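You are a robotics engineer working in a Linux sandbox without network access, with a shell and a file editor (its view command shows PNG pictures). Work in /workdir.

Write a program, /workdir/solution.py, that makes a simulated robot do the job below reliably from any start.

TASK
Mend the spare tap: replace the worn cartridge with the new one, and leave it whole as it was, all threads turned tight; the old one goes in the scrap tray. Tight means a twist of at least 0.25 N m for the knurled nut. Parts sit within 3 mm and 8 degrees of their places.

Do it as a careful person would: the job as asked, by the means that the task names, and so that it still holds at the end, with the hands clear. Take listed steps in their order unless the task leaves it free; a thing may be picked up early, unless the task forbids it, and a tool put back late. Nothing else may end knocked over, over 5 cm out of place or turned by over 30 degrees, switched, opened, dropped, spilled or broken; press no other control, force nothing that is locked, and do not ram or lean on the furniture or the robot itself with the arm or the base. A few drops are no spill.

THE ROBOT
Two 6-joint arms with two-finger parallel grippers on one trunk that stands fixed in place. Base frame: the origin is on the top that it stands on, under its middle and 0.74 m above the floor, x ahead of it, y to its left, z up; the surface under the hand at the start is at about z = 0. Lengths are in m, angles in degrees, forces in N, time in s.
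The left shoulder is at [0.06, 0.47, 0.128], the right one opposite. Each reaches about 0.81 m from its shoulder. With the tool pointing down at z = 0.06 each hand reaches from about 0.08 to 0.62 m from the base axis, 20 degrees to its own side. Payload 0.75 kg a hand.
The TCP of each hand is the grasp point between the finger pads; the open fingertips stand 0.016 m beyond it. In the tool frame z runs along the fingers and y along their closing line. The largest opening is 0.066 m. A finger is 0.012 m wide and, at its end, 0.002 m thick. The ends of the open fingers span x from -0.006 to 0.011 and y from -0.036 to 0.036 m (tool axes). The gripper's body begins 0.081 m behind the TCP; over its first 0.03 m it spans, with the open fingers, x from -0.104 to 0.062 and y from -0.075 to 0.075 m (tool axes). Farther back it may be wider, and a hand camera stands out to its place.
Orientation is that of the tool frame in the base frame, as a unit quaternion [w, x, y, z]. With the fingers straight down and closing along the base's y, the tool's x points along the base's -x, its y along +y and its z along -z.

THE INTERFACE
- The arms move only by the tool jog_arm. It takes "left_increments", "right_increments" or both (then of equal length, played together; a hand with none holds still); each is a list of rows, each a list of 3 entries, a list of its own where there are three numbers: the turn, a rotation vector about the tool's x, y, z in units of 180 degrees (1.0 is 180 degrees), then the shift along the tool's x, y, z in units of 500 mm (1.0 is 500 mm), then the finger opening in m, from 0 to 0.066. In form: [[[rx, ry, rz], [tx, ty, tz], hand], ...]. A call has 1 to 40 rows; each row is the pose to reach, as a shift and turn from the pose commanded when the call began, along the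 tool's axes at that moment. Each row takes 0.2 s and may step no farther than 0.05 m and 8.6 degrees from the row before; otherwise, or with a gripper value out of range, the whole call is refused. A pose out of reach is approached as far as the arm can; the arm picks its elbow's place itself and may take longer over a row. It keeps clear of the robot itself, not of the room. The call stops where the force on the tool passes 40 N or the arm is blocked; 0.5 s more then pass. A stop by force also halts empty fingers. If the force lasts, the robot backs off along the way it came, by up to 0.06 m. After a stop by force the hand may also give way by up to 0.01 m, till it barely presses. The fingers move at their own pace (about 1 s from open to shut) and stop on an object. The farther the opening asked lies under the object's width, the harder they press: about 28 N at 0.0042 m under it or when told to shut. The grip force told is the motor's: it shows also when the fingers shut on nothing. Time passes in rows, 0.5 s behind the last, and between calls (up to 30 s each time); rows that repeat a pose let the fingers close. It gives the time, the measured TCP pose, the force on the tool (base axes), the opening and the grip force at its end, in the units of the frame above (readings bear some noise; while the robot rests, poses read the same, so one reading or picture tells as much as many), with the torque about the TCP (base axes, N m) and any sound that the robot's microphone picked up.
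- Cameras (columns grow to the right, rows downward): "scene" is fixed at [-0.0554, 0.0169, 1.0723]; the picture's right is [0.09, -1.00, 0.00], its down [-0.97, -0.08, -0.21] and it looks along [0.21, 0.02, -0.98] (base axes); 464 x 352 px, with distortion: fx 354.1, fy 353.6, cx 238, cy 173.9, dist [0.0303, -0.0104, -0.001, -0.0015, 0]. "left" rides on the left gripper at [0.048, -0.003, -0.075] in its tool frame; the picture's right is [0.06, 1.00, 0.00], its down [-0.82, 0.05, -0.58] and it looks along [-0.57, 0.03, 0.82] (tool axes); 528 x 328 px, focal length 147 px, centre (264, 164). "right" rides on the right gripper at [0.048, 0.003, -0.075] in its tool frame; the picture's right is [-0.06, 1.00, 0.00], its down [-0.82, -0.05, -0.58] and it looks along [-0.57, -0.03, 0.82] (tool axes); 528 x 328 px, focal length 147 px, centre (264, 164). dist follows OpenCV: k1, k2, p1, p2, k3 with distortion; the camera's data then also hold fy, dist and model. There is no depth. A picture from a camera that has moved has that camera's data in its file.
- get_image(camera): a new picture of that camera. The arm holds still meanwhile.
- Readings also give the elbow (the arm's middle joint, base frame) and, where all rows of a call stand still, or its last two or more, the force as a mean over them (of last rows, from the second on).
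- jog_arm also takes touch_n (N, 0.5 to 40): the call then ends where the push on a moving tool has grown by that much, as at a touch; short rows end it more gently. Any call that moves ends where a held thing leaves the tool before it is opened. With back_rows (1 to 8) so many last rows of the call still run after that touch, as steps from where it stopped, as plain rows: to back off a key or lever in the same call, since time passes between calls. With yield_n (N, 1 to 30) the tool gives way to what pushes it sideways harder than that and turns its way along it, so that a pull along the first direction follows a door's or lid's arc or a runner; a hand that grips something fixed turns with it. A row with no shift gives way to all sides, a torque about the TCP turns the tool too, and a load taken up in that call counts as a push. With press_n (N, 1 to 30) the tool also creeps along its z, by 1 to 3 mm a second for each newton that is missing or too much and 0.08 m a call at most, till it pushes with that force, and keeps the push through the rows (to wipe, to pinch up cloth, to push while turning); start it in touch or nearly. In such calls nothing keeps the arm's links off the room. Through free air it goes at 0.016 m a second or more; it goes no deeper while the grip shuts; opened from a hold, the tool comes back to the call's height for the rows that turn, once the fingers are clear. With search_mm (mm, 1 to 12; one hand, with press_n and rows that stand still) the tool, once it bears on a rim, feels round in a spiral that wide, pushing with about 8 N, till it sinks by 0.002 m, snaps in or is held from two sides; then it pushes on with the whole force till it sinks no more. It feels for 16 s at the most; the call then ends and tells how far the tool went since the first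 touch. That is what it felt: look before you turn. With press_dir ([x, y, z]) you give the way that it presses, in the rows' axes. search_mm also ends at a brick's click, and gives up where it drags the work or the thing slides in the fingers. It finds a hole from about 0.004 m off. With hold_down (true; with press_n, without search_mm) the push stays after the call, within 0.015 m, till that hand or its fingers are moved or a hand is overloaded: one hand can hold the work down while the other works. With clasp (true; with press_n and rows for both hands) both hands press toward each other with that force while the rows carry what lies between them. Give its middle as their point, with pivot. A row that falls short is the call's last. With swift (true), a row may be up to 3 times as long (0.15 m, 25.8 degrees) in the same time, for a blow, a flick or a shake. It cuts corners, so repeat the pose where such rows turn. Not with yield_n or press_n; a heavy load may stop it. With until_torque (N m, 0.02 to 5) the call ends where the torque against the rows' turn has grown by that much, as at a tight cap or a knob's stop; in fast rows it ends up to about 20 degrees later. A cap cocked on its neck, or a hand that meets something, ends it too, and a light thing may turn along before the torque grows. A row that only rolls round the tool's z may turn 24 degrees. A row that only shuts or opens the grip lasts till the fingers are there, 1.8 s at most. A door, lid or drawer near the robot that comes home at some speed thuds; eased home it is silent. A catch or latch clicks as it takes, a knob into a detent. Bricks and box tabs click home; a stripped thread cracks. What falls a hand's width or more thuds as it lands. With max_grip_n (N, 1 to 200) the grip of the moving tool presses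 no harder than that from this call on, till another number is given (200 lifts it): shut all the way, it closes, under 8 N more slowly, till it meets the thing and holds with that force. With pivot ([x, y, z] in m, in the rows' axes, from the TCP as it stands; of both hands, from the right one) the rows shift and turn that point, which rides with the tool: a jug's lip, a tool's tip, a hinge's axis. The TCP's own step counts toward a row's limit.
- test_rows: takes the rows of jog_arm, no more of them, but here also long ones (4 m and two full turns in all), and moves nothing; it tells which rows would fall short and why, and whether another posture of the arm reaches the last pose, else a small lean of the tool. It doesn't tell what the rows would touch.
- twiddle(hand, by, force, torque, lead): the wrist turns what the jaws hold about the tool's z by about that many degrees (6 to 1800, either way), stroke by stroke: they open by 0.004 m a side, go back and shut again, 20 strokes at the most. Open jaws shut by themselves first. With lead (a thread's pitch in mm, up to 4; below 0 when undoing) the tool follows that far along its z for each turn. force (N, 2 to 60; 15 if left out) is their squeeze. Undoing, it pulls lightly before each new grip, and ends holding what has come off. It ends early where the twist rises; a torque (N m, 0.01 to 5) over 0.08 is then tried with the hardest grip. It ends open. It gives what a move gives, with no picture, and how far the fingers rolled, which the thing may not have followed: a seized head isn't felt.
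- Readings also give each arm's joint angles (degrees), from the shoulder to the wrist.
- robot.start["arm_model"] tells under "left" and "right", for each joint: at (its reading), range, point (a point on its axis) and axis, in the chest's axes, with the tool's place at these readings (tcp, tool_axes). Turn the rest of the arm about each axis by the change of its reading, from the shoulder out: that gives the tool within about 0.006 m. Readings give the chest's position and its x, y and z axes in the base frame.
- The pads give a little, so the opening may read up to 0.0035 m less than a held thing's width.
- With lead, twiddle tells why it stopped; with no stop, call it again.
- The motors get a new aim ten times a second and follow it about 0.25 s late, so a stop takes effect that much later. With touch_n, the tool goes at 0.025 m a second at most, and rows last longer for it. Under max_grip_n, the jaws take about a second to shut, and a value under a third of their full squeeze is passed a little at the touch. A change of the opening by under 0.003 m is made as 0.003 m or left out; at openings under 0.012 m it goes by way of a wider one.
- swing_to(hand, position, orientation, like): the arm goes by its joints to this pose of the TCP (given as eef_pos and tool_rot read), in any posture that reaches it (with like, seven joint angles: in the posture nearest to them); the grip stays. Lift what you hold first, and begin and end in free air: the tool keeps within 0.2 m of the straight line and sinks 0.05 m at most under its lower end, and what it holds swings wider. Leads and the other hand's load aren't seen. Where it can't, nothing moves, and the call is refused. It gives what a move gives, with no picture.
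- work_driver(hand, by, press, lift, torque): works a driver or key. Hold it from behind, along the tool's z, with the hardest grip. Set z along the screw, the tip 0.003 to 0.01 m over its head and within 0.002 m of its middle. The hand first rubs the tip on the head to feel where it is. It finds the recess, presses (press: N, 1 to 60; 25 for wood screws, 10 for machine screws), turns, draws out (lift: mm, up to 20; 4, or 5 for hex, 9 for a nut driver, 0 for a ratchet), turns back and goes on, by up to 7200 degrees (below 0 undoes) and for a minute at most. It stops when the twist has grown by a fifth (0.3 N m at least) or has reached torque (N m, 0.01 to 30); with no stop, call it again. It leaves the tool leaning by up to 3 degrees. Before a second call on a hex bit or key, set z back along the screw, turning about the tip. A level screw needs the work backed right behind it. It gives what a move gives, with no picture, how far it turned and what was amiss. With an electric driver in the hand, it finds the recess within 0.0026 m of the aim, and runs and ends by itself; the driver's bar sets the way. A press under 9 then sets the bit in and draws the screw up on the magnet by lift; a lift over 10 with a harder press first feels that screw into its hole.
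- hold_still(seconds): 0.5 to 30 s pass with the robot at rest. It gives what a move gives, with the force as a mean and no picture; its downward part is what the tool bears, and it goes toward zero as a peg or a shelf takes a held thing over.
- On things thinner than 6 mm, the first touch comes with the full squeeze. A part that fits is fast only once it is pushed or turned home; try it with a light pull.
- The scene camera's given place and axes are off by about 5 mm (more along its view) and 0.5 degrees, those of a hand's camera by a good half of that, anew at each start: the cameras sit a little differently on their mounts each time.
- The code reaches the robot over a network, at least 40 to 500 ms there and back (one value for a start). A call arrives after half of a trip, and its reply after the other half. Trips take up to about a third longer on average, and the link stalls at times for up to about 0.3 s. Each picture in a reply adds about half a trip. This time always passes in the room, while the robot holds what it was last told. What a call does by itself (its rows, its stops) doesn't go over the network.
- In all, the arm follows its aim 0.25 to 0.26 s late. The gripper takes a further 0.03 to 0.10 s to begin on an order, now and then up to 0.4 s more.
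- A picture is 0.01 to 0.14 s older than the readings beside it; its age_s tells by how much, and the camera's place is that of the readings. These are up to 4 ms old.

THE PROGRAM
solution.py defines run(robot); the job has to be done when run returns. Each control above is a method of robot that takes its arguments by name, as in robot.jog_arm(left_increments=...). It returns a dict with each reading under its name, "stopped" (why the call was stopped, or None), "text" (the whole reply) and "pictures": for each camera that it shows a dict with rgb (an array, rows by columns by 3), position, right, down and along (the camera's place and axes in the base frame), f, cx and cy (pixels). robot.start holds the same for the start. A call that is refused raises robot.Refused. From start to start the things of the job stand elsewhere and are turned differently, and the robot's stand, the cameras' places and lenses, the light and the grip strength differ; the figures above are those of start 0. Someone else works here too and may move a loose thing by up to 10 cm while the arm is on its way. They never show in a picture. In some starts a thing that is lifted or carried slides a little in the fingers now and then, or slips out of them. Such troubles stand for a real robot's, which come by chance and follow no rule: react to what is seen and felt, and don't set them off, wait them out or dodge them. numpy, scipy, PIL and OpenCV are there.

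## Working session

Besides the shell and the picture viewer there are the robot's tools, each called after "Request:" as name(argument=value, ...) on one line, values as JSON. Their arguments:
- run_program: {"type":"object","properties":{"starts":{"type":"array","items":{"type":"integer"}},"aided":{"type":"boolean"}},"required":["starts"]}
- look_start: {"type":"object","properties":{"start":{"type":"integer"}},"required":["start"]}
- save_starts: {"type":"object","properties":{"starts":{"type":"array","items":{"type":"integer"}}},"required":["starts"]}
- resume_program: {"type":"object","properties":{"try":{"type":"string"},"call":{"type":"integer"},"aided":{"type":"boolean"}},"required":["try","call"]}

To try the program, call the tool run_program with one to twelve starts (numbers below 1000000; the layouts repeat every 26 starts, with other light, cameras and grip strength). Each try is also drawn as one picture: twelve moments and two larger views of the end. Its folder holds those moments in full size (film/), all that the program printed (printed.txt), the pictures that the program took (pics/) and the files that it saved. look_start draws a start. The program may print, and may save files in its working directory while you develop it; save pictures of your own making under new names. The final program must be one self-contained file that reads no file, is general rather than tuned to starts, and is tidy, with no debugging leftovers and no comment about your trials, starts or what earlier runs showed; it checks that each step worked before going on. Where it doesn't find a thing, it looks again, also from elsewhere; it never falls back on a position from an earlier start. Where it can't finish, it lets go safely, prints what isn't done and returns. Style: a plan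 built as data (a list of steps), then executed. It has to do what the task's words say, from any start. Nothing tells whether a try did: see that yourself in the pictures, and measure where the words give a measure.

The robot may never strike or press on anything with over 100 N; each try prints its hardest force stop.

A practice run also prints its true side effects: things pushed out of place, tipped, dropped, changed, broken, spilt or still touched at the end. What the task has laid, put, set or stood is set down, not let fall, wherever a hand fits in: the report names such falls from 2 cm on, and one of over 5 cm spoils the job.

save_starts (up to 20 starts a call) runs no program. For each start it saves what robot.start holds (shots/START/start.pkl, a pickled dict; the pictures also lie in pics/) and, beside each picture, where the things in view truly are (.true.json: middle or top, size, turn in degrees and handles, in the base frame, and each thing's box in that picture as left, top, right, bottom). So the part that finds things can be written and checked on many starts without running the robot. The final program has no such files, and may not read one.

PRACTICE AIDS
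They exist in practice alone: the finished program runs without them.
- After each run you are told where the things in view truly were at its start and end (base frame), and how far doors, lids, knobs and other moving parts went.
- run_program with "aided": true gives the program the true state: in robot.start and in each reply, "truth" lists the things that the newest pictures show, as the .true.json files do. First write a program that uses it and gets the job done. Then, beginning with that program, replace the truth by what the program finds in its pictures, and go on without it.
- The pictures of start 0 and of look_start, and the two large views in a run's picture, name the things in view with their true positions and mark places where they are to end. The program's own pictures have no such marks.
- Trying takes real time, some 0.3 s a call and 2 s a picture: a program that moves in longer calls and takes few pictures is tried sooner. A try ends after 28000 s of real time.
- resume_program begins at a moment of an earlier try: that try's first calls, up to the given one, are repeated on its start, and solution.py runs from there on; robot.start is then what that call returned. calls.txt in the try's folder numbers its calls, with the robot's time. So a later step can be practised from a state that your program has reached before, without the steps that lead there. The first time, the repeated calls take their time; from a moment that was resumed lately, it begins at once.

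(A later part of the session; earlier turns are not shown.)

```bash
cd /workdir; cat src/d_arm.py
```

```text
# ---------------------------------------------------------------- arms

OPEN = .066
TOUCH = 5.5  # N: more than the joints' friction shows
CRUISE = .24
TUCKED = .16  # near the shoulder, a higher hand would swing the elbow out over the table's edge


class Arm:
    """One arm with its hand and camera.

    The hand truly leans against what the motors read, and the camera sits a little off its given
    place. Both are measured in pictures, and pose is the reading with that lean put right.
    """

    def __init__(self, robot, side):
        start = robot.start
        self.robot, self.side = robot, side
        self.outward = 1 if side == 'left' else -1
        self.model = start['arm_model'][side]
        self.shoulder = np.add(start['chest position'], self.model['point'][1])
        joints = [self.model['point'][k] for k in (1, 3, 5)] + [self.model['tcp']]
        self.lengths = np.linalg.norm(np.diff(joints, axis=0), axis=1)
        self.lean = np.eye(3)
        self.opening = OPEN
        self.part = self.hold = self.level = None
        self.note(start)
        view = View(start['pictures'][side])
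        view.camera = self.given_mount = inverse(self.reading) @ view.camera
        model = fingers(self.width)
        found = view.fit(view.slide(np.eye(4), model, .007).pose, model, [.0025] * 3 + [.3] * 3,
                         view.camera[:3, 3], np.eye(4), (5, 3, 2, 1.5))
        self.mount = inverse(found.pose) @ self.given_mount

    def note(self, reply):
        w, x, y, z = reply[f'{self.side}_tool_rot']
        self.reading = pose(Rotation.from_quat([x, y, z, w]).as_matrix(), reply[f'{self.side}_eef_pos'])
        self.width = reply[f'{self.side}_width']
        self.force = np.array(reply[f'{self.side}_force'])
        self.twist = reply[f'{self.side}_ft_torque'][2]
        self.angles = np.array(reply[f'{self.side}_joint angles'])
        self.reply = reply

    @property
    def pose(self):
        return pose(self.lean @ self.reading[:3, :3], self.reading[:3, 3])

    @property
    def height(self):
        return self.reading[2, 3]

    def look(self):
        view = View(self.robot.get_image(camera=self.side)['pictures'][self.side])
        self.reading = view.camera @ inverse(self.given_mount)
        view.camera = self.pose @ self.mount
        view.hide(self.pose, fingers(self.width))
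        return view

    def rows(self, changes):
        return {f'{self.side}_increments': [[(turn_of(change) / 180).tolist(), (change[:3, 3] * 2).tolist(), self.opening]
                                            for change in changes]}

    def changes(self, targets):
        return [inverse(self.reading) @ pose(self.lean.T @ target[:3, :3], target[:3, 3]) for target in targets]

    def play(self, changes, **options):
        """Runs rows, given as changes of the tool frame; tells whether they were stopped."""
        self.note(self.robot.jog_arm(**self.rows(changes), **options))
        if self.part and (self.width < self.part.width - .005 or 'left the tool' in (self.reply['stopped'] or '')):
            lost, self.part = self.part, None
            self.grip(min(lost.width + .02, OPEN))
            raise Trouble(f'the {lost.name} has left the fingers')
        return bool(self.reply['stopped'])

    def wrist(self, place):
        """Where the wrist is, seen from the shoulder, with the tool at place."""
        return carried(place, -UP * self.lengths[2]) - self.shoulder

    def spans(self, place):
        """Whether the arm is long enough for a pose without being stretched out."""
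        return np.linalg.norm(self.wrist(place)) < sum(self.lengths[:2]) - .012

    def reaches(self, *targets):
        """Whether the arm can go straight from pose to pose."""
        return 'fall short' not in self.robot.test_rows(**self.rows(self.changes(targets)))['text']

    def move(self, *waypoints, pace=.03, **options):
        """Goes straight from waypoint to waypoint, by at most pace a row."""
        targets = [self.pose]
        for waypoint in waypoints:
            start = targets[-1]
            change = inverse(start) @ waypoint
            count = math.ceil(max(np.linalg.norm(change[:3, 3]) / pace, np.linalg.norm(turn_of(change)) / 8, 1))
            targets += [between(start, waypoint, (row + 1) / count) for row in range(count)]
        changes = [np.eye(4)] + self.changes(targets[1:])
        return any(self.play([inverse(changes[first]) @ change for change in changes[first + 1:first + 41]], **options)
                   for first in range(0, len(changes) - 1, 40))

    def travel(self, target):
        """Goes over everything on the table and comes down to target; the joints' slack is then taken up."""
        def above(place, least):
            tucked = np.linalg.norm(self.wrist(place)[:2]) < .31
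            return shift(z=max(TUCKED if tucked else CRUISE, least) - place[2, 3]) @ place

        first, last = above(self.pose, self.height), above(target, target[2, 3] + .012)
        middle = between(first, last, .5)
        way = [first, shift(z=max(CRUISE - middle[2, 3], 0)) @ middle, last]
        if np.linalg.norm((first - last)[:2, 3]) < .04:
            way = [shift(z=max(self.height - target[2, 3], .012)) @ target]
        if self.move(*way) or self.move(target):
            raise Trouble(f'the {self.side} arm was stopped on its way')

    def grip(self, opening):
        self.opening = opening
        self.play([np.eye(4)])

    def lower(self, target, feel=0., play=.05):
        """Sinks to target, or by up to feel beyond it; tells whether something held the tool up.

        The last stretch is steered from the wrist, whose joints have the least slack, by at most play.
        """
        steered = np.zeros(3)
        while (left := self.height - target[2, 3] + feel) > .001:
            now = self.pose
            miss, roll = (target - now)[:3, 3] * [.7, .7, 0], turn_of(target @ inverse(now)) * .7
            miss = np.clip(steered + miss, -play, play) - steered
            steered += miss
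            if left > .02 + feel and play > .01:
                aim = shift(*miss - UP * min((left - feel) / 3, .012)) @ turn(roll, now[:3, 3]) @ now
            else:
                swing = np.degrees(np.cross(now[:3, 2], miss) / self.lengths[2])
                aim = (shift(z=-np.clip(left / 2, .0015, .003)) @ turn(swing, carried(now, -UP * self.lengths[2]))
                       @ turn(UP * roll[2] * (play > .01), now[:3, 3]) @ now)
            if self.move(aim) or self.force[2] > TOUCH:
                return True
        return False

    def rise(self, height, clear=.02):
        """Goes straight up to a height, steering till it has risen by clear."""
        start = self.pose
        for _ in range(8):
            if self.height < start[2, 3] + clear:
                self.move(shift(*(start - self.pose)[:2, 3] * .7, .007) @ self.pose)
        self.move(raised(start, height), pace=.012)

    def ease(self):
        """Takes the push off the tool."""
        for _ in range(8):
            if self.force[2] > TOUCH:
                self.move(shift(z=np.clip(self.force[2] / 6000, .0015, .004)) @ self.pose)

    def press(self, force, **options):
        """Pushes straight down."""
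        self.play([np.eye(4)] * 3, press_n=force, press_dir=(-self.pose[2, :3]).tolist(), **options)

    def roll(self, degrees, advance=0., pace=8., **options):
        """Rolls the tool about its own axis, and shifts it along that axis."""
        count = max(math.ceil(abs(degrees) / pace), 1)
        return self.play([shift(z=advance * share) @ turn(UP * degrees * share)
                          for share in np.arange(1, count + 1) / count], **options)

    def wind(self, angle):
        """Rolls the wrist to this angle from the middle of its range."""
        sense = np.sign(np.dot(self.model['axis'][6], self.model['tool_axes'][2]))
        self.roll(angle - sense * self.angles[6], pace=23.)

    def straighten(self, place):
        """Takes the hand's lean from a thing that must stand upright; gives that thing's pose put right."""
        correction = turn(lean_of(place), self.reading[:3, 3])
        self.lean = correction[:3, :3] @ self.lean
        return correction @ place

    def jacobian(self):
        """The tool's shift and turn (rad) for a unit turn of each of the six joints."""
        place, axes = np.eye(4), []
        for angle, at, point, axis in zip(self.angles, *(self.model[key] for key in ('at', 'point', 'axis'))):
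            if np.any(axis):
                axes.append((carried(place, point), place[:3, :3] @ axis))
                place = place @ turn(np.multiply(axis, angle - at), point)
        tool = carried(place, self.model['tcp'])
        return np.transpose([np.r_[np.cross(axis, tool - point), axis] for point, axis in axes])
```

```bash
cd /workdir; cat src/e_job.py
```

```text
# ---------------------------------------------------------------- the job

Mark = namedtuple('Mark', 'name tint size height yaws least')
PLATE = Mark('tap', (5, 0, 0, 0, -1.1), (.12, .15), .015, range(-42, 43, 6), .15)
SCRAP = Mark('scrap tray', (0, 5, 0, 0, -.5), (.13, .11), .015, range(-45, 46, 15), .3)
FRESH = Mark('new cartridge', (5, 0, 0, 0, -1.5), (.03, .03), .02, [0], .15)
PAD = np.array([.0025, 0, .009])  # the point of the tool that is to lie on a gripped part's axis
TIPS = .016
HOVER = .228
SURE = .4
TIGHT = .44  # N m: the twist asked for, the wrist's own friction and a margin


def grasp(place, part, yaw=0., pitch=0.):
    """The tool's pose for gripping a part that stands at place."""
    return place @ shift(z=part.grip) @ pointing_down(yaw, pitch) @ shift(*-PAD)


class Job:
    """What is known of the tap and the loose things, and the steps of the repair."""

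    def __init__(self, robot):
        self.robot = robot
        self.left, self.right = Arm(robot, 'left'), Arm(robot, 'right')
        self.main = self.right
        self.mounted = [WORN] + STACK
        self.tap = None
        self.seen = {}
        self.parked = {}
        self.table = Table()

    # -------------------------------------------- looking

    def clear(self, arm):
        """Takes a hand out of the other's way."""
        home = shift(.3, .39 * arm.outward, .28) @ pointing_down()
        if np.linalg.norm((home - arm.pose)[:3, 3]) > .03:
            arm.travel(home)

    def other(self, arm):
        return self.left if arm is self.right else self.right

    def sightings(self, mark, outlooks):
        """Looks for a patch of colour from one outlook after the other."""
        for arm, x, y in outlooks:
            self.clear(self.other(arm))
            arm.travel(shift(x, y, .27) @ pointing_down(0, -8))
            view = arm.look()
            if mark is not PLATE:
                view.hide(self.tap, [Solid('plate', box((-.08, .08), (-.095, .095), (0, .02)))] + BODY[1:])
            found = view.patch(mark.tint, mark.size, mark.height, mark.yaws)
            if found.support > mark.least:
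                yield found.pose

    def find_tap(self):
        outlooks = [(self.right, .28, -.12), (self.left, .28, .12), (self.right, .2, -.22), (self.left, .36, .16)]
        for guess in self.sightings(PLATE, outlooks):
            arm = self.nearer(guess)
            self.clear(self.other(arm))
            arm.travel(self.within(arm, shift(guess[0, 3], guess[1, 3], .25) @ pointing_down()))
            found = fit_tap(arm.look(), guess, self.mounted, .05, np.arange(-48, 49, 6) - yaw_of(guess))
            if found.support > SURE:
                self.tap = self.seen[arm.side] = arm.straighten(found.pose)
                self.main = self.nearer(self.tap)
                return
        raise Trouble('the tap is not to be seen')

    def nearer(self, place):
        return self.left if place[1, 3] > 0 else self.right

    def within(self, arm, place):
        """The nearest pose to place that the arm is long enough for."""
        while not arm.spans(place):
            place = shift(*-.01 * arm.wrist(place)[:2]) @ place
        return place

    def see_tap(self, arm, yaw=0., pitch=0.):
        """Brings a hand over the tap and measures the tap from there."""
        self.clear(self.other(arm))
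        back = turn(UP * yaw) @ shift(-.004 * max(pitch - 15, 0)) @ turn(-UP * yaw)
        for reach in .012, .03, .12, .03:
            hover = raised(self.tap @ back @ pointing_down(yaw, pitch), HOVER + (.02 if reach > .1 else 0))
            if np.linalg.norm((hover - arm.pose)[:3, 3]) > .008 or np.linalg.norm(turn_of(inverse(hover) @ arm.pose)) > 5:
                arm.travel(self.within(arm, hover))
            yaws = range(-30, 31, 6) if reach > .1 else (0,)
            guess, rise = (self.tap, .004) if arm.level is None else (raised(self.tap, arm.level), .0002)
            found = fit_tap(arm.look(), guess, self.mounted, reach, yaws, rise)
            if found.support > SURE:
                before, self.tap = self.tap, arm.straighten(found.pose)
                if np.linalg.norm((before - self.tap)[:2, 3]) < .012:
                    return
        raise Trouble('the tap does not look as it should')

    def map_table(self):
        arm = self.main
        self.see_tap(arm)
        for x, y, pitch in (.24, .25, -8), (.35, .29, 0):
            arm.travel(shift(x, y * arm.outward, .28) @ pointing_down(0, pitch))
            view = arm.look()
            view.hide(self.tap, tap_model(self.mounted))
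            self.table.note(view)

    # -------------------------------------------- taking and setting down

    def take(self, arm, part, place, yaw=0., pitch=0., opening=None, feel=0.):
        """Comes down on a part from above and grips it; with feel, the fingertips first find what it stands on."""
        target = grasp(place, part, yaw, pitch)
        arm.opening = opening or min(part.width + .018, OPEN)
        if arm.lower(target, feel):
            if arm.height > target[2, 3] + .005 + feel / 2:
                arm.move(shift(z=.04) @ arm.pose)
                raise Trouble(f'the fingers met something on their way to the {part.name}')
            place = shift(z=arm.height - target[2, 3]) @ place
            arm.ease()
        arm.grip(0.)
        if abs(arm.width - part.width + .001) > .0035:
            arm.grip(min(arm.width + .018, OPEN))
            arm.move(shift(z=.04) @ arm.pose)
            raise Trouble(f'the fingers did not get the {part.name}')
        arm.part, arm.hold = part, inverse(arm.pose) @ place
        arm.hold[1, 3] -= carried(arm.hold, UP * part.grip)[1]
        return place

    def pull(self, arm, part, yaw=0., pitch=0.):
        """Lifts the topmost part off the tap."""
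        self.see_tap(arm, yaw, pitch)
        seat = self.mounted[-1].seat
        place = self.take(arm, part, self.tap @ shift(z=seat), yaw, pitch, *((.037, .005) if part is RING else ()))
        if part is RING:
            arm.level = place[2, 3] - seat
        self.mounted.pop()
        fit_held(arm.look(), arm.pose @ arm.hold, part)
        arm.rise(HOVER + .01, part.entry)

    def release(self, arm, rise=.05):
        arm.ease()
        part, arm.part = arm.part, None
        arm.grip(min(part.width + .02, OPEN))
        arm.rise(arm.height + rise, part.height - part.grip + .007)

    def set_down(self, arm, place):
        """Stands the held part at place, by touch; gives the pose it was left in."""
        target = place @ inverse(arm.hold)
        arm.travel(shift(z=.05) @ target)
        if not arm.lower(target, .015) or arm.height > target[2, 3] + .012:
            arm.move(shift(z=.05) @ arm.pose)
            raise Trouble(f'the {arm.part.name} does not come to rest where it should')
        foot = (arm.pose @ arm.hold)[:3, 3]
        left = standing([*foot[:2], min(foot[2], arm.height - TIPS)], yaw_of(place))
        self.release(arm)
        return left

    def park(self, arm):
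        part = arm.part
        parked = [(place, other.solids) for other in STACK for name, place in self.parked.items() if name == other.name]
        for _ in range(3):
            spot = self.table.spot(arm, part, self.tap, parked)
            break
        self.parked[part.name] = self.set_down(arm, spot)
        found = fit_part(arm.look(), self.parked[part.name], part, .012, .0005)
        if found.support > SURE:
            self.parked[part.name] = standing(found.pose[:3, 3], yaw_of(found.pose))

    def take_off(self, part):
        arm = self.main
        if part.name == self.mounted[-1].name:
            self.pull(arm, part)
        self.park(arm)

    def around_nut(self, arm):
        self.see_tap(arm)
        arm.opening = OPEN
        if arm.lower(self.tap @ shift(z=NUT.seat + .013 + PAD[2]) @ pointing_down()):
            arm.rise(HOVER)
            raise Trouble('the fingers met something on their way to the nut')

    def grip_nut(self, arm, angle):
        """Takes a new grip on the nut, with the wrist wound to this angle."""
        if arm.opening < OPEN:
            arm.grip(OPEN)
        arm.wind(angle)
        arm.grip(0.)
        if abs(arm.width - NUT.width) > .003:
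            self.leave_nut(arm)
            raise Trouble('the fingers did not get the nut')

    def leave_nut(self, arm):
        arm.grip(OPEN)
        arm.wind(0)
        arm.rise(HOVER)

    def undo_nut(self):
        arm = self.main
        self.around_nut(arm)
        for _ in range(5):
            self.grip_nut(arm, 150)
            arm.roll(-300, -PITCH * 300 / 360)
        self.leave_nut(arm)
        self.mounted[-1] = LOOSE_NUT

    def do_up_nut(self):
        arm = self.main
        self.around_nut(arm)
        for _ in range(9):
            self.grip_nut(arm, -150)
            if arm.roll(300, PITCH * 300 / 360, until_torque=.12):
                self.grip_nut(arm, -60)
                for _ in range(25):
                    arm.play([turn(UP * 3)] * 2)
                    if arm.twist > TIGHT:
                        self.mounted[-1] = NUT
                        self.leave_nut(arm)
                        return
        self.leave_nut(arm)
        raise Trouble('the nut does not get tight')

    def scrap(self):
        arm = self.right
        outlooks = [(arm, .21, -.24), (arm, .28, -.3), (arm, .26, -.14)]
        tray = next(self.sightings(SCRAP, outlooks), None)
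        if tray is None:
            raise Trouble('the scrap tray is not to be seen')
        way = (self.tap[:3, 3] - arm.shoulder)
        yaw = math.degrees(math.atan2(way[1], way[0])) - yaw_of(self.tap)
        pitch = next(pitch for pitch in range(0, 60, 5) if arm.spans(raised(self.tap @ pointing_down(yaw, pitch), CRUISE + .01)))
        self.pull(arm, WORN, yaw, pitch)
        way = (tray[:3, 3] - arm.shoulder) * [1, 1, 0]
        bearing = math.degrees(math.atan2(way[1], way[0]))
        further = np.clip(.24 + .2 * math.sin(math.radians(pitch)) - np.linalg.norm(way), 0, .025)
        self.set_down(arm, standing(tray[:3, 3] + UP * .004 + way / np.linalg.norm(way) * further, bearing - yaw))
        arm.look()
        self.clear(arm)

    # -------------------------------------------- rebuilding

    def fetch_new(self, arm, pitch):
        outlooks = [(arm, .22, .2), (arm, .2, .12), (arm, .24, .3)]
        for guess in self.sightings(FRESH, outlooks):
            arm.travel(shift(guess[0, 3], guess[1, 3], .125) @ pointing_down(-30))
            view = arm.look()
            found = fit_part(view, shift(z=.004) @ guess, NEW, .025)
            rib = rib_of(view, found.pose)
            if found.support > SURE and rib.support > .08:
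                arm.travel(shift(z=.04) @ grasp(rib.pose, NEW, -90, pitch))
                found = fit_part(arm.look(), rib.pose, NEW, .012)
                self.take(arm, NEW, standing(found.pose[:3, 3], yaw_of(rib.pose)), -90, pitch, .03)
                arm.move(shift(z=.05) @ arm.pose, pace=.01)
                return
        raise Trouble('the new cartridge is not to be seen')

    def fetch(self, arm, part):
        place = self.parked[part.name]
        arm.opening = min(part.width + .018, OPEN)
        arm.travel(raised(grasp(place, part), .12))
        view = arm.look()
        found = fit_part(view, place, part, .012, .0005)
        if found.support < SURE:
            found = best(fit_part(view, shift(x, y) @ place, part, .036, .0005) for x in (-.07, 0, .07) for y in (-.07, 0, .07))
            if found.support > SURE:
                self.parked[part.name] = standing(found.pose[:3, 3], yaw_of(found.pose))
            raise Trouble(f'the {part.name} is not where it was put')
        arm.travel(raised(grasp(standing(found.pose[:3, 3], yaw_of(found.pose)), part), part.height + .04))
        found = fit_part(arm.look(), found.pose, part, .006, .0005)
        if found.support < SURE:
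            raise Trouble(f'the {part.name} is not where it was put')
        place = raised(standing(found.pose[:3, 3], yaw_of(found.pose)), place[2, 3])
        self.take(arm, part, place, feel=.006 if part is WASHER else 0.)
        fit_held(arm.look(), arm.pose @ arm.hold, part)
        arm.move(shift(z=.05) @ arm.pose, pace=.01)

    def seat(self, arm, part):
        """Brings the held part over the tap and feels it down to its seat; gives how far above that it stays."""
        seat = shift(z=part.seat)
        arm.travel(raised(self.tap @ seat @ inverse(arm.hold), HOVER))
        view = arm.look()
        held = fit_held(view, arm.pose @ arm.hold, part)
        view.hide(held.pose, part.solids)
        fit_tap(view, self.tap, self.mounted, .006, rise=.0002, lean=.5)
        target = self.tap @ seat @ inverse(arm.hold)
        if not arm.lower(shift(z=part.entry) @ target):
            arm.lower(target, .005, .002)
        arm.look()
        if arm.height > target[2, 3] + .004:
            arm.press(8., search_mm=4)
            arm.look()
        return arm.height - target[2, 3]

    def fit_cartridge(self):
        arm = self.left
        pitch = next(pitch for pitch in range(0, 60, 5) if arm.spans(raised(self.tap @ pointing_down(-90, pitch), CRUISE + .01)))
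        if not arm.part:
            self.see_tap(arm, -90, pitch)
            self.fetch_new(arm, pitch)
        if self.seat(arm, NEW) > .005:
            raise Trouble('the new cartridge does not go in')
        self.release(arm, .03)
        self.mounted.append(NEW)

    def put_on(self, part):
        arm = self.main
        if not arm.part:
            self.see_tap(arm)
            self.fetch(arm, part)
        if self.seat(arm, part) > .004:
            raise Trouble(f'the {part.name} does not go on')
        self.mounted.append(part)
        self.release(arm, HOVER - arm.height)

    def snap_dome(self):
        arm = self.main
        arm.grip(.03)
        self.see_tap(arm)
        if arm.lower(self.tap @ shift(z=DOME.seat + DOME.height + TIPS) @ pointing_down() @ shift(-PAD[0]), .005):
            for force in 15, 20, 25, 30, 30:
                arm.press(force)
                if 'snap' in arm.reply['text']:
                    break
        snapped = 'snap' in arm.reply['text']
        arm.ease()
        arm.rise(HOVER)
        if not snapped:
            raise Trouble('the dome cover does not snap home')


Step = namedtuple('Step', 'words action arguments', defaults=((),))
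PLAN = [Step('find the tap', Job.find_tap),
        Step('look for room on the table', Job.map_table),
        Step('take off the mixer handle', Job.take_off, [HANDLE]),
        Step('take off the dome cover', Job.take_off, [DOME]),
        Step('take off the limiter ring', Job.take_off, [RING]),
        Step('undo the knurled nut', Job.undo_nut),
        Step('take off the knurled nut', Job.take_off, [NUT]),
        Step('take off the thrust washer', Job.take_off, [WASHER]),
        Step('put the worn cartridge in the scrap tray', Job.scrap),
        Step('fit the new cartridge', Job.fit_cartridge),
        Step('put on the thrust washer', Job.put_on, [WASHER]),
        Step('put on the knurled nut', Job.put_on, [LOOSE_NUT]),
        Step('turn the knurled nut tight', Job.do_up_nut),
        Step('put on the limiter ring', Job.put_on, [RING]),
        Step('put on the dome cover', Job.put_on, [DOME]),
        Step('push the dome cover home', Job.snap_dome),
        Step('put on the mixer handle', Job.put_on, [HANDLE]),
        Step('check', lambda job: job.see_tap(job.main))]
```

```bash
cd /workdir; cat dev/hook.py; cat lg; cat tmp/off.py; ls; ls -t tries 2>/dev/null | head
```

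```text
import pickle, time, base64, zlib, traceback
np.set_printoptions(precision=1, suppress=True, linewidth=220, floatmode='fixed')
LOGF = open('log.txt', 'w')
def log(*a): print(*a, file=LOGF, flush=True)
CALLS = []
class Spy:
    def __init__(s, robot, n=0): s.r = robot; s.n = n; s.start = robot.start; s.Refused = robot.Refused; s.pic = None; s.truth = None; s.clock = 0
    def __getattr__(s, name):
        def call(**kw):
            s.n += 1; r = getattr(s.r, name)(**kw); s.kw = {k: v for k, v in kw.items() if 'increments' not in k}
            if name == 'get_image': s.pic = r['pictures'][kw['camera']]; s.truth = r.get('truth')
            if name in ('jog_arm', 'hold_still'): CALLS.append((s.n, {k: v[-1] if 'increments' in k else v for k, v in kw.items()}, {k: v for k, v in r.items() if k not in ('pictures', 'truth')}))
            if name == 'test_rows': log('  #%d test' % s.n, r['text'][:200])
            s.clock = r.get('clock', s.clock)
            return r
        return call
def brief(a, tag=''):
    L = a.reply; h = a.side; P = a.pose
    extra = [l for l in L['text'].split('\n') if not l.startswith(('left_', 'right_', 'chest', 'clock', 'right joints', 'left joints', 'stops so far'))]
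    log('  #%d %.0fs %s%s' % (a.robot.n, L['clock'], h[0], tag), P[:3, 3] * 1000, 'yaw %.1f' % yaw_of(P @ inverse(pointing_down())), 'lean', lean_of(P @ turn([180, 0, 0]))[:2], 'F', L[h + '_force'], 'Tz', L[h + '_ft_torque'][2], 'w %.1f' % (L[h + '_width'] * 1000), 'g', L[h + '_grip_force'], a.robot.kw or '', extra or '')
_note = Arm.note
def note(a, r):
    _note(a, r)
    if hasattr(a, 'mount'): brief(a)
Arm.note = note
_look = Arm.look
JOB = [None]
PARTS = {p.name: p for p in STACK + [WORN, NEW]}; PARTS['loose'] = LOOSE_NUT
def pname(p): return 'loose' if p is LOOSE_NUT else p.name
def state(job):
    d = {k: v for k, v in job.__dict__.items() if k not in ('robot', 'left', 'right', 'main', 'table', 'mounted')}
    d['main'] = job.main.side; d['mounted'] = [pname(p) for p in job.mounted]; d['table'] = {k: np.packbits(v) for k, v in job.table.__dict__.items()}
    for h in ('left', 'right'): d[h] = {k: (pname(v) if k == 'part' and v else v) for k, v in getattr(job, h).__dict__.items() if k not in ('robot', 'reply')}
    return d
def restore(robot, d):
    job = Job.__new__(Job); job.__dict__.update(d); job.robot = robot
    for h in ('left', 'right'):
        a = Arm.__new__(Arm); a.level = None; a.__dict__.update(d[h]); a.robot = robot; a.part = PARTS.get(a.part); setattr(job, h, a)
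    job.main = getattr(job, d['main']); job.mounted = [PARTS[n] for n in d['mounted']]; job.table = Table()
    for k, v in d['table'].items(): setattr(job.table, k, np.unpackbits(v)[:TABLE[..., 0].size].reshape(TABLE.shape[:2]).astype(bool))
    return job
LAST = {}
def look(a):
    v = _look(a); s = a.robot; LAST['arm'] = a
    pickle.dump(dict(pic=s.pic, truth=s.truth, side=a.side, pose=a.pose, mount=a.mount, width=a.width, state=state(JOB[0]) if JOB[0] else None), open('v%03d.pkl' % s.n, 'wb'))
    log('  #%d look' % s.n, '; '.join('%s %s y%s t%s' % (t['name'].split()[-1] if 'cartridge' not in t['name'] else t['name'].split()[0], [round(x * 1000) for x in t['centre']], t.get('yaw'), t.get('tilt')) for t in s.truth or [] if 'centre' in t and t['name'].split()[-1] not in ('leaflet', 'napkin', 'basket') and t['name'] != 'parts tray'))
    return v
Arm.look = look
def logged(name):
    f = globals()[name]
    def g(*a, **k):
        r = f(*a, **k); P = r.pose
        log('     %s %.2f' % (name, r.support), P[:3, 3] * 1000, 'yaw %.1f' % yaw_of(P), 'lean', lean_of(P)[:2], *(['top', carried(P, UP * .15) * 1000, 'armlean', turn_of(pose(LAST['arm'].lean))[:2]] if name == 'fit_tap' else []))
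        FITS.append((LAST['arm'].robot.n, name, P, r.support, [x.name for x in a if isinstance(x, Part)])); pickle.dump(FITS, open('fits.pkl', 'wb'))
        return r
    globals()[name] = g
FITS = []
for _n in [n for n in globals() if n.startswith(('fit_', 'rib_'))]: logged(_n)
RESUME = None; UNTIL = 99; EXTRA = None
def run(robot):
    first = 0
    if RESUME:
        n, first, d = pickle.loads(zlib.decompress(base64.b64decode(RESUME))); robot = Spy(robot, n); job = restore(robot, d)
    else:
        robot = Spy(robot); job = Job(robot)
    JOB[0] = job
    try:
        for number, step in list(enumerate(PLAN))[first:UNTIL]:
            log('== step %d at call %d: %s' % (number, robot.n, step.words)); pickle.dump((robot.n, number, state(job)), open('s%02d.pkl' % number, 'wb'))
            for attempt in range(3):
                try:
                    step.action(job, *step.arguments); break
                except Trouble as t:
                    log('!! TROUBLE', t); print('step %d #%d: %s' % (number, robot.n, t))
            else:
                print('GAVE UP'); break
        pickle.dump((robot.n, min(UNTIL, len(PLAN)), state(job)), open('s%02d.pkl' % min(UNTIL, len(PLAN)), 'wb'))
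        if EXTRA: EXTRA(job)
    except Exception:
        log(traceback.format_exc()); print(traceback.format_exc()[-900:])
    pickle.dump((CALLS, robot.start.get('arm_model')), open('calls.pkl', 'wb'))
    print('END', robot.n)
#!/bin/bash
# lg run_dir [keep words]: the log, with only the named things of the truth
python3 - "$@" <<'P'
import sys,re,glob
d=glob.glob('/workdir/runs/%s*'%sys.argv[1])[0]; keep=sys.argv[2].split(',') if len(sys.argv)>2 else []
lo,hi=(int(sys.argv[3]),int(sys.argv[4])) if len(sys.argv)>4 else (0,9999); n=0
for l in open(d+'/log.txt'):
    l=l.rstrip(); m=re.match(r'\s*#(\d+)',l)
    if m: n=int(m.group(1))
    if not lo<=n<=hi: continue
    if ' look ' in l:
        a,b=l.split(' look ',1); l=a+' look '+'; '.join(t for t in b.split('; ') if t.split(' ')[0] in keep)
    l=re.sub(r", 'press_dir': \[[^]]*\]",'',l)
    print(re.sub(r' +',' ',l).replace('[ ','[')[:330])
P
import sys, pickle, glob, json, time
from PIL import Image
for _f in sorted(glob.glob('/workdir/src/*.py')): exec(open(_f).read())
np.set_printoptions(precision=2,suppress=True,linewidth=220,floatmode='fixed',sign=' ')
def qpose(rd,h):
    q=rd[h+'_tool_rot']; return pose(Rotation.from_quat([q[1],q[2],q[3],q[0]]).as_matrix(),rd[h+'_eef_pos'])
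def overlay(v,rgb,items,s=3,box=(150,10,380,230),title=''):
    im=((rgb/255.)**.7*255).astype(np.uint8); im=cv2.resize(im,None,fx=s,fy=s,interpolation=cv2.INTER_CUBIC)
    for place,solids in items:
      P,px,nr,ct,ow=v.edges(place,solids)
      if not len(P): continue
      ms,ws=v.nearest_edge(px,nr,ct,1.5)
      for q,m,w in zip(px,ms,ws):
        c=(0,255,0) if w>.25 and abs(m)<.5 else (255,255,0) if w>.25 and abs(m)<1 else (255,0,255)
        cv2.circle(im,tuple(np.round(((q+.5)*s-.5)*8).astype(int)),7,c,-1,cv2.LINE_AA,3)
    im=np.ascontiguousarray(im[box[1]*s:box[3]*s,box[0]*s:box[2]*s]); cv2.putText(im,title,(3,14),0,.5,(0,255,255),1); return im
def grid(ims,n,out='/workdir/tmp/a.png'):
    h=max(i.shape[0] for i in ims); w=max(i.shape[1] for i in ims)
    W=np.zeros((h*((len(ims)+n-1)//n),w*n,3),np.uint8)
    for k,i in enumerate(ims): W[k//n*h:k//n*h+i.shape[0],k%n*w:k%n*w+i.shape[1]]=i
    Image.fromarray(W).save(out)
def start_truth(s):
    T={}
    for f in glob.glob(f'/workdir/shots/{s%26}/pics/*.true.json'):
        for t in json.load(open(f))['things']:
            if 'centre' in t: T[t['name']]=t
    y=T['spare tap']['yaw']+90; a=np.array(T['spare tap']['centre'][:2])+.03*np.array([np.cos(np.radians(y)),np.sin(np.radians(y))])
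    P={k:standing([*t['centre'][:2],0],t.get('yaw',0)+90) for k,t in T.items()}; P['tap']=standing([*a,0],y); return P
def load(f):
    d=pickle.load(open(f,'rb')); v=View(d['pic']); v.camera=d['pose']@d['mount']; v.hide(d['pose'],fingers(d['width'])); v.rgb=d['pic']['rgb']; v.d=d; v.tool=d['pose']; return v
def looks(run,s): return sorted(glob.glob(f'/workdir/runs/{run:03d}_start{s}/v*.pkl'))
__pycache__
build.sh
dev
lg
pics
runs
shots
solution.py
src
src_v020
start0
tmp
```

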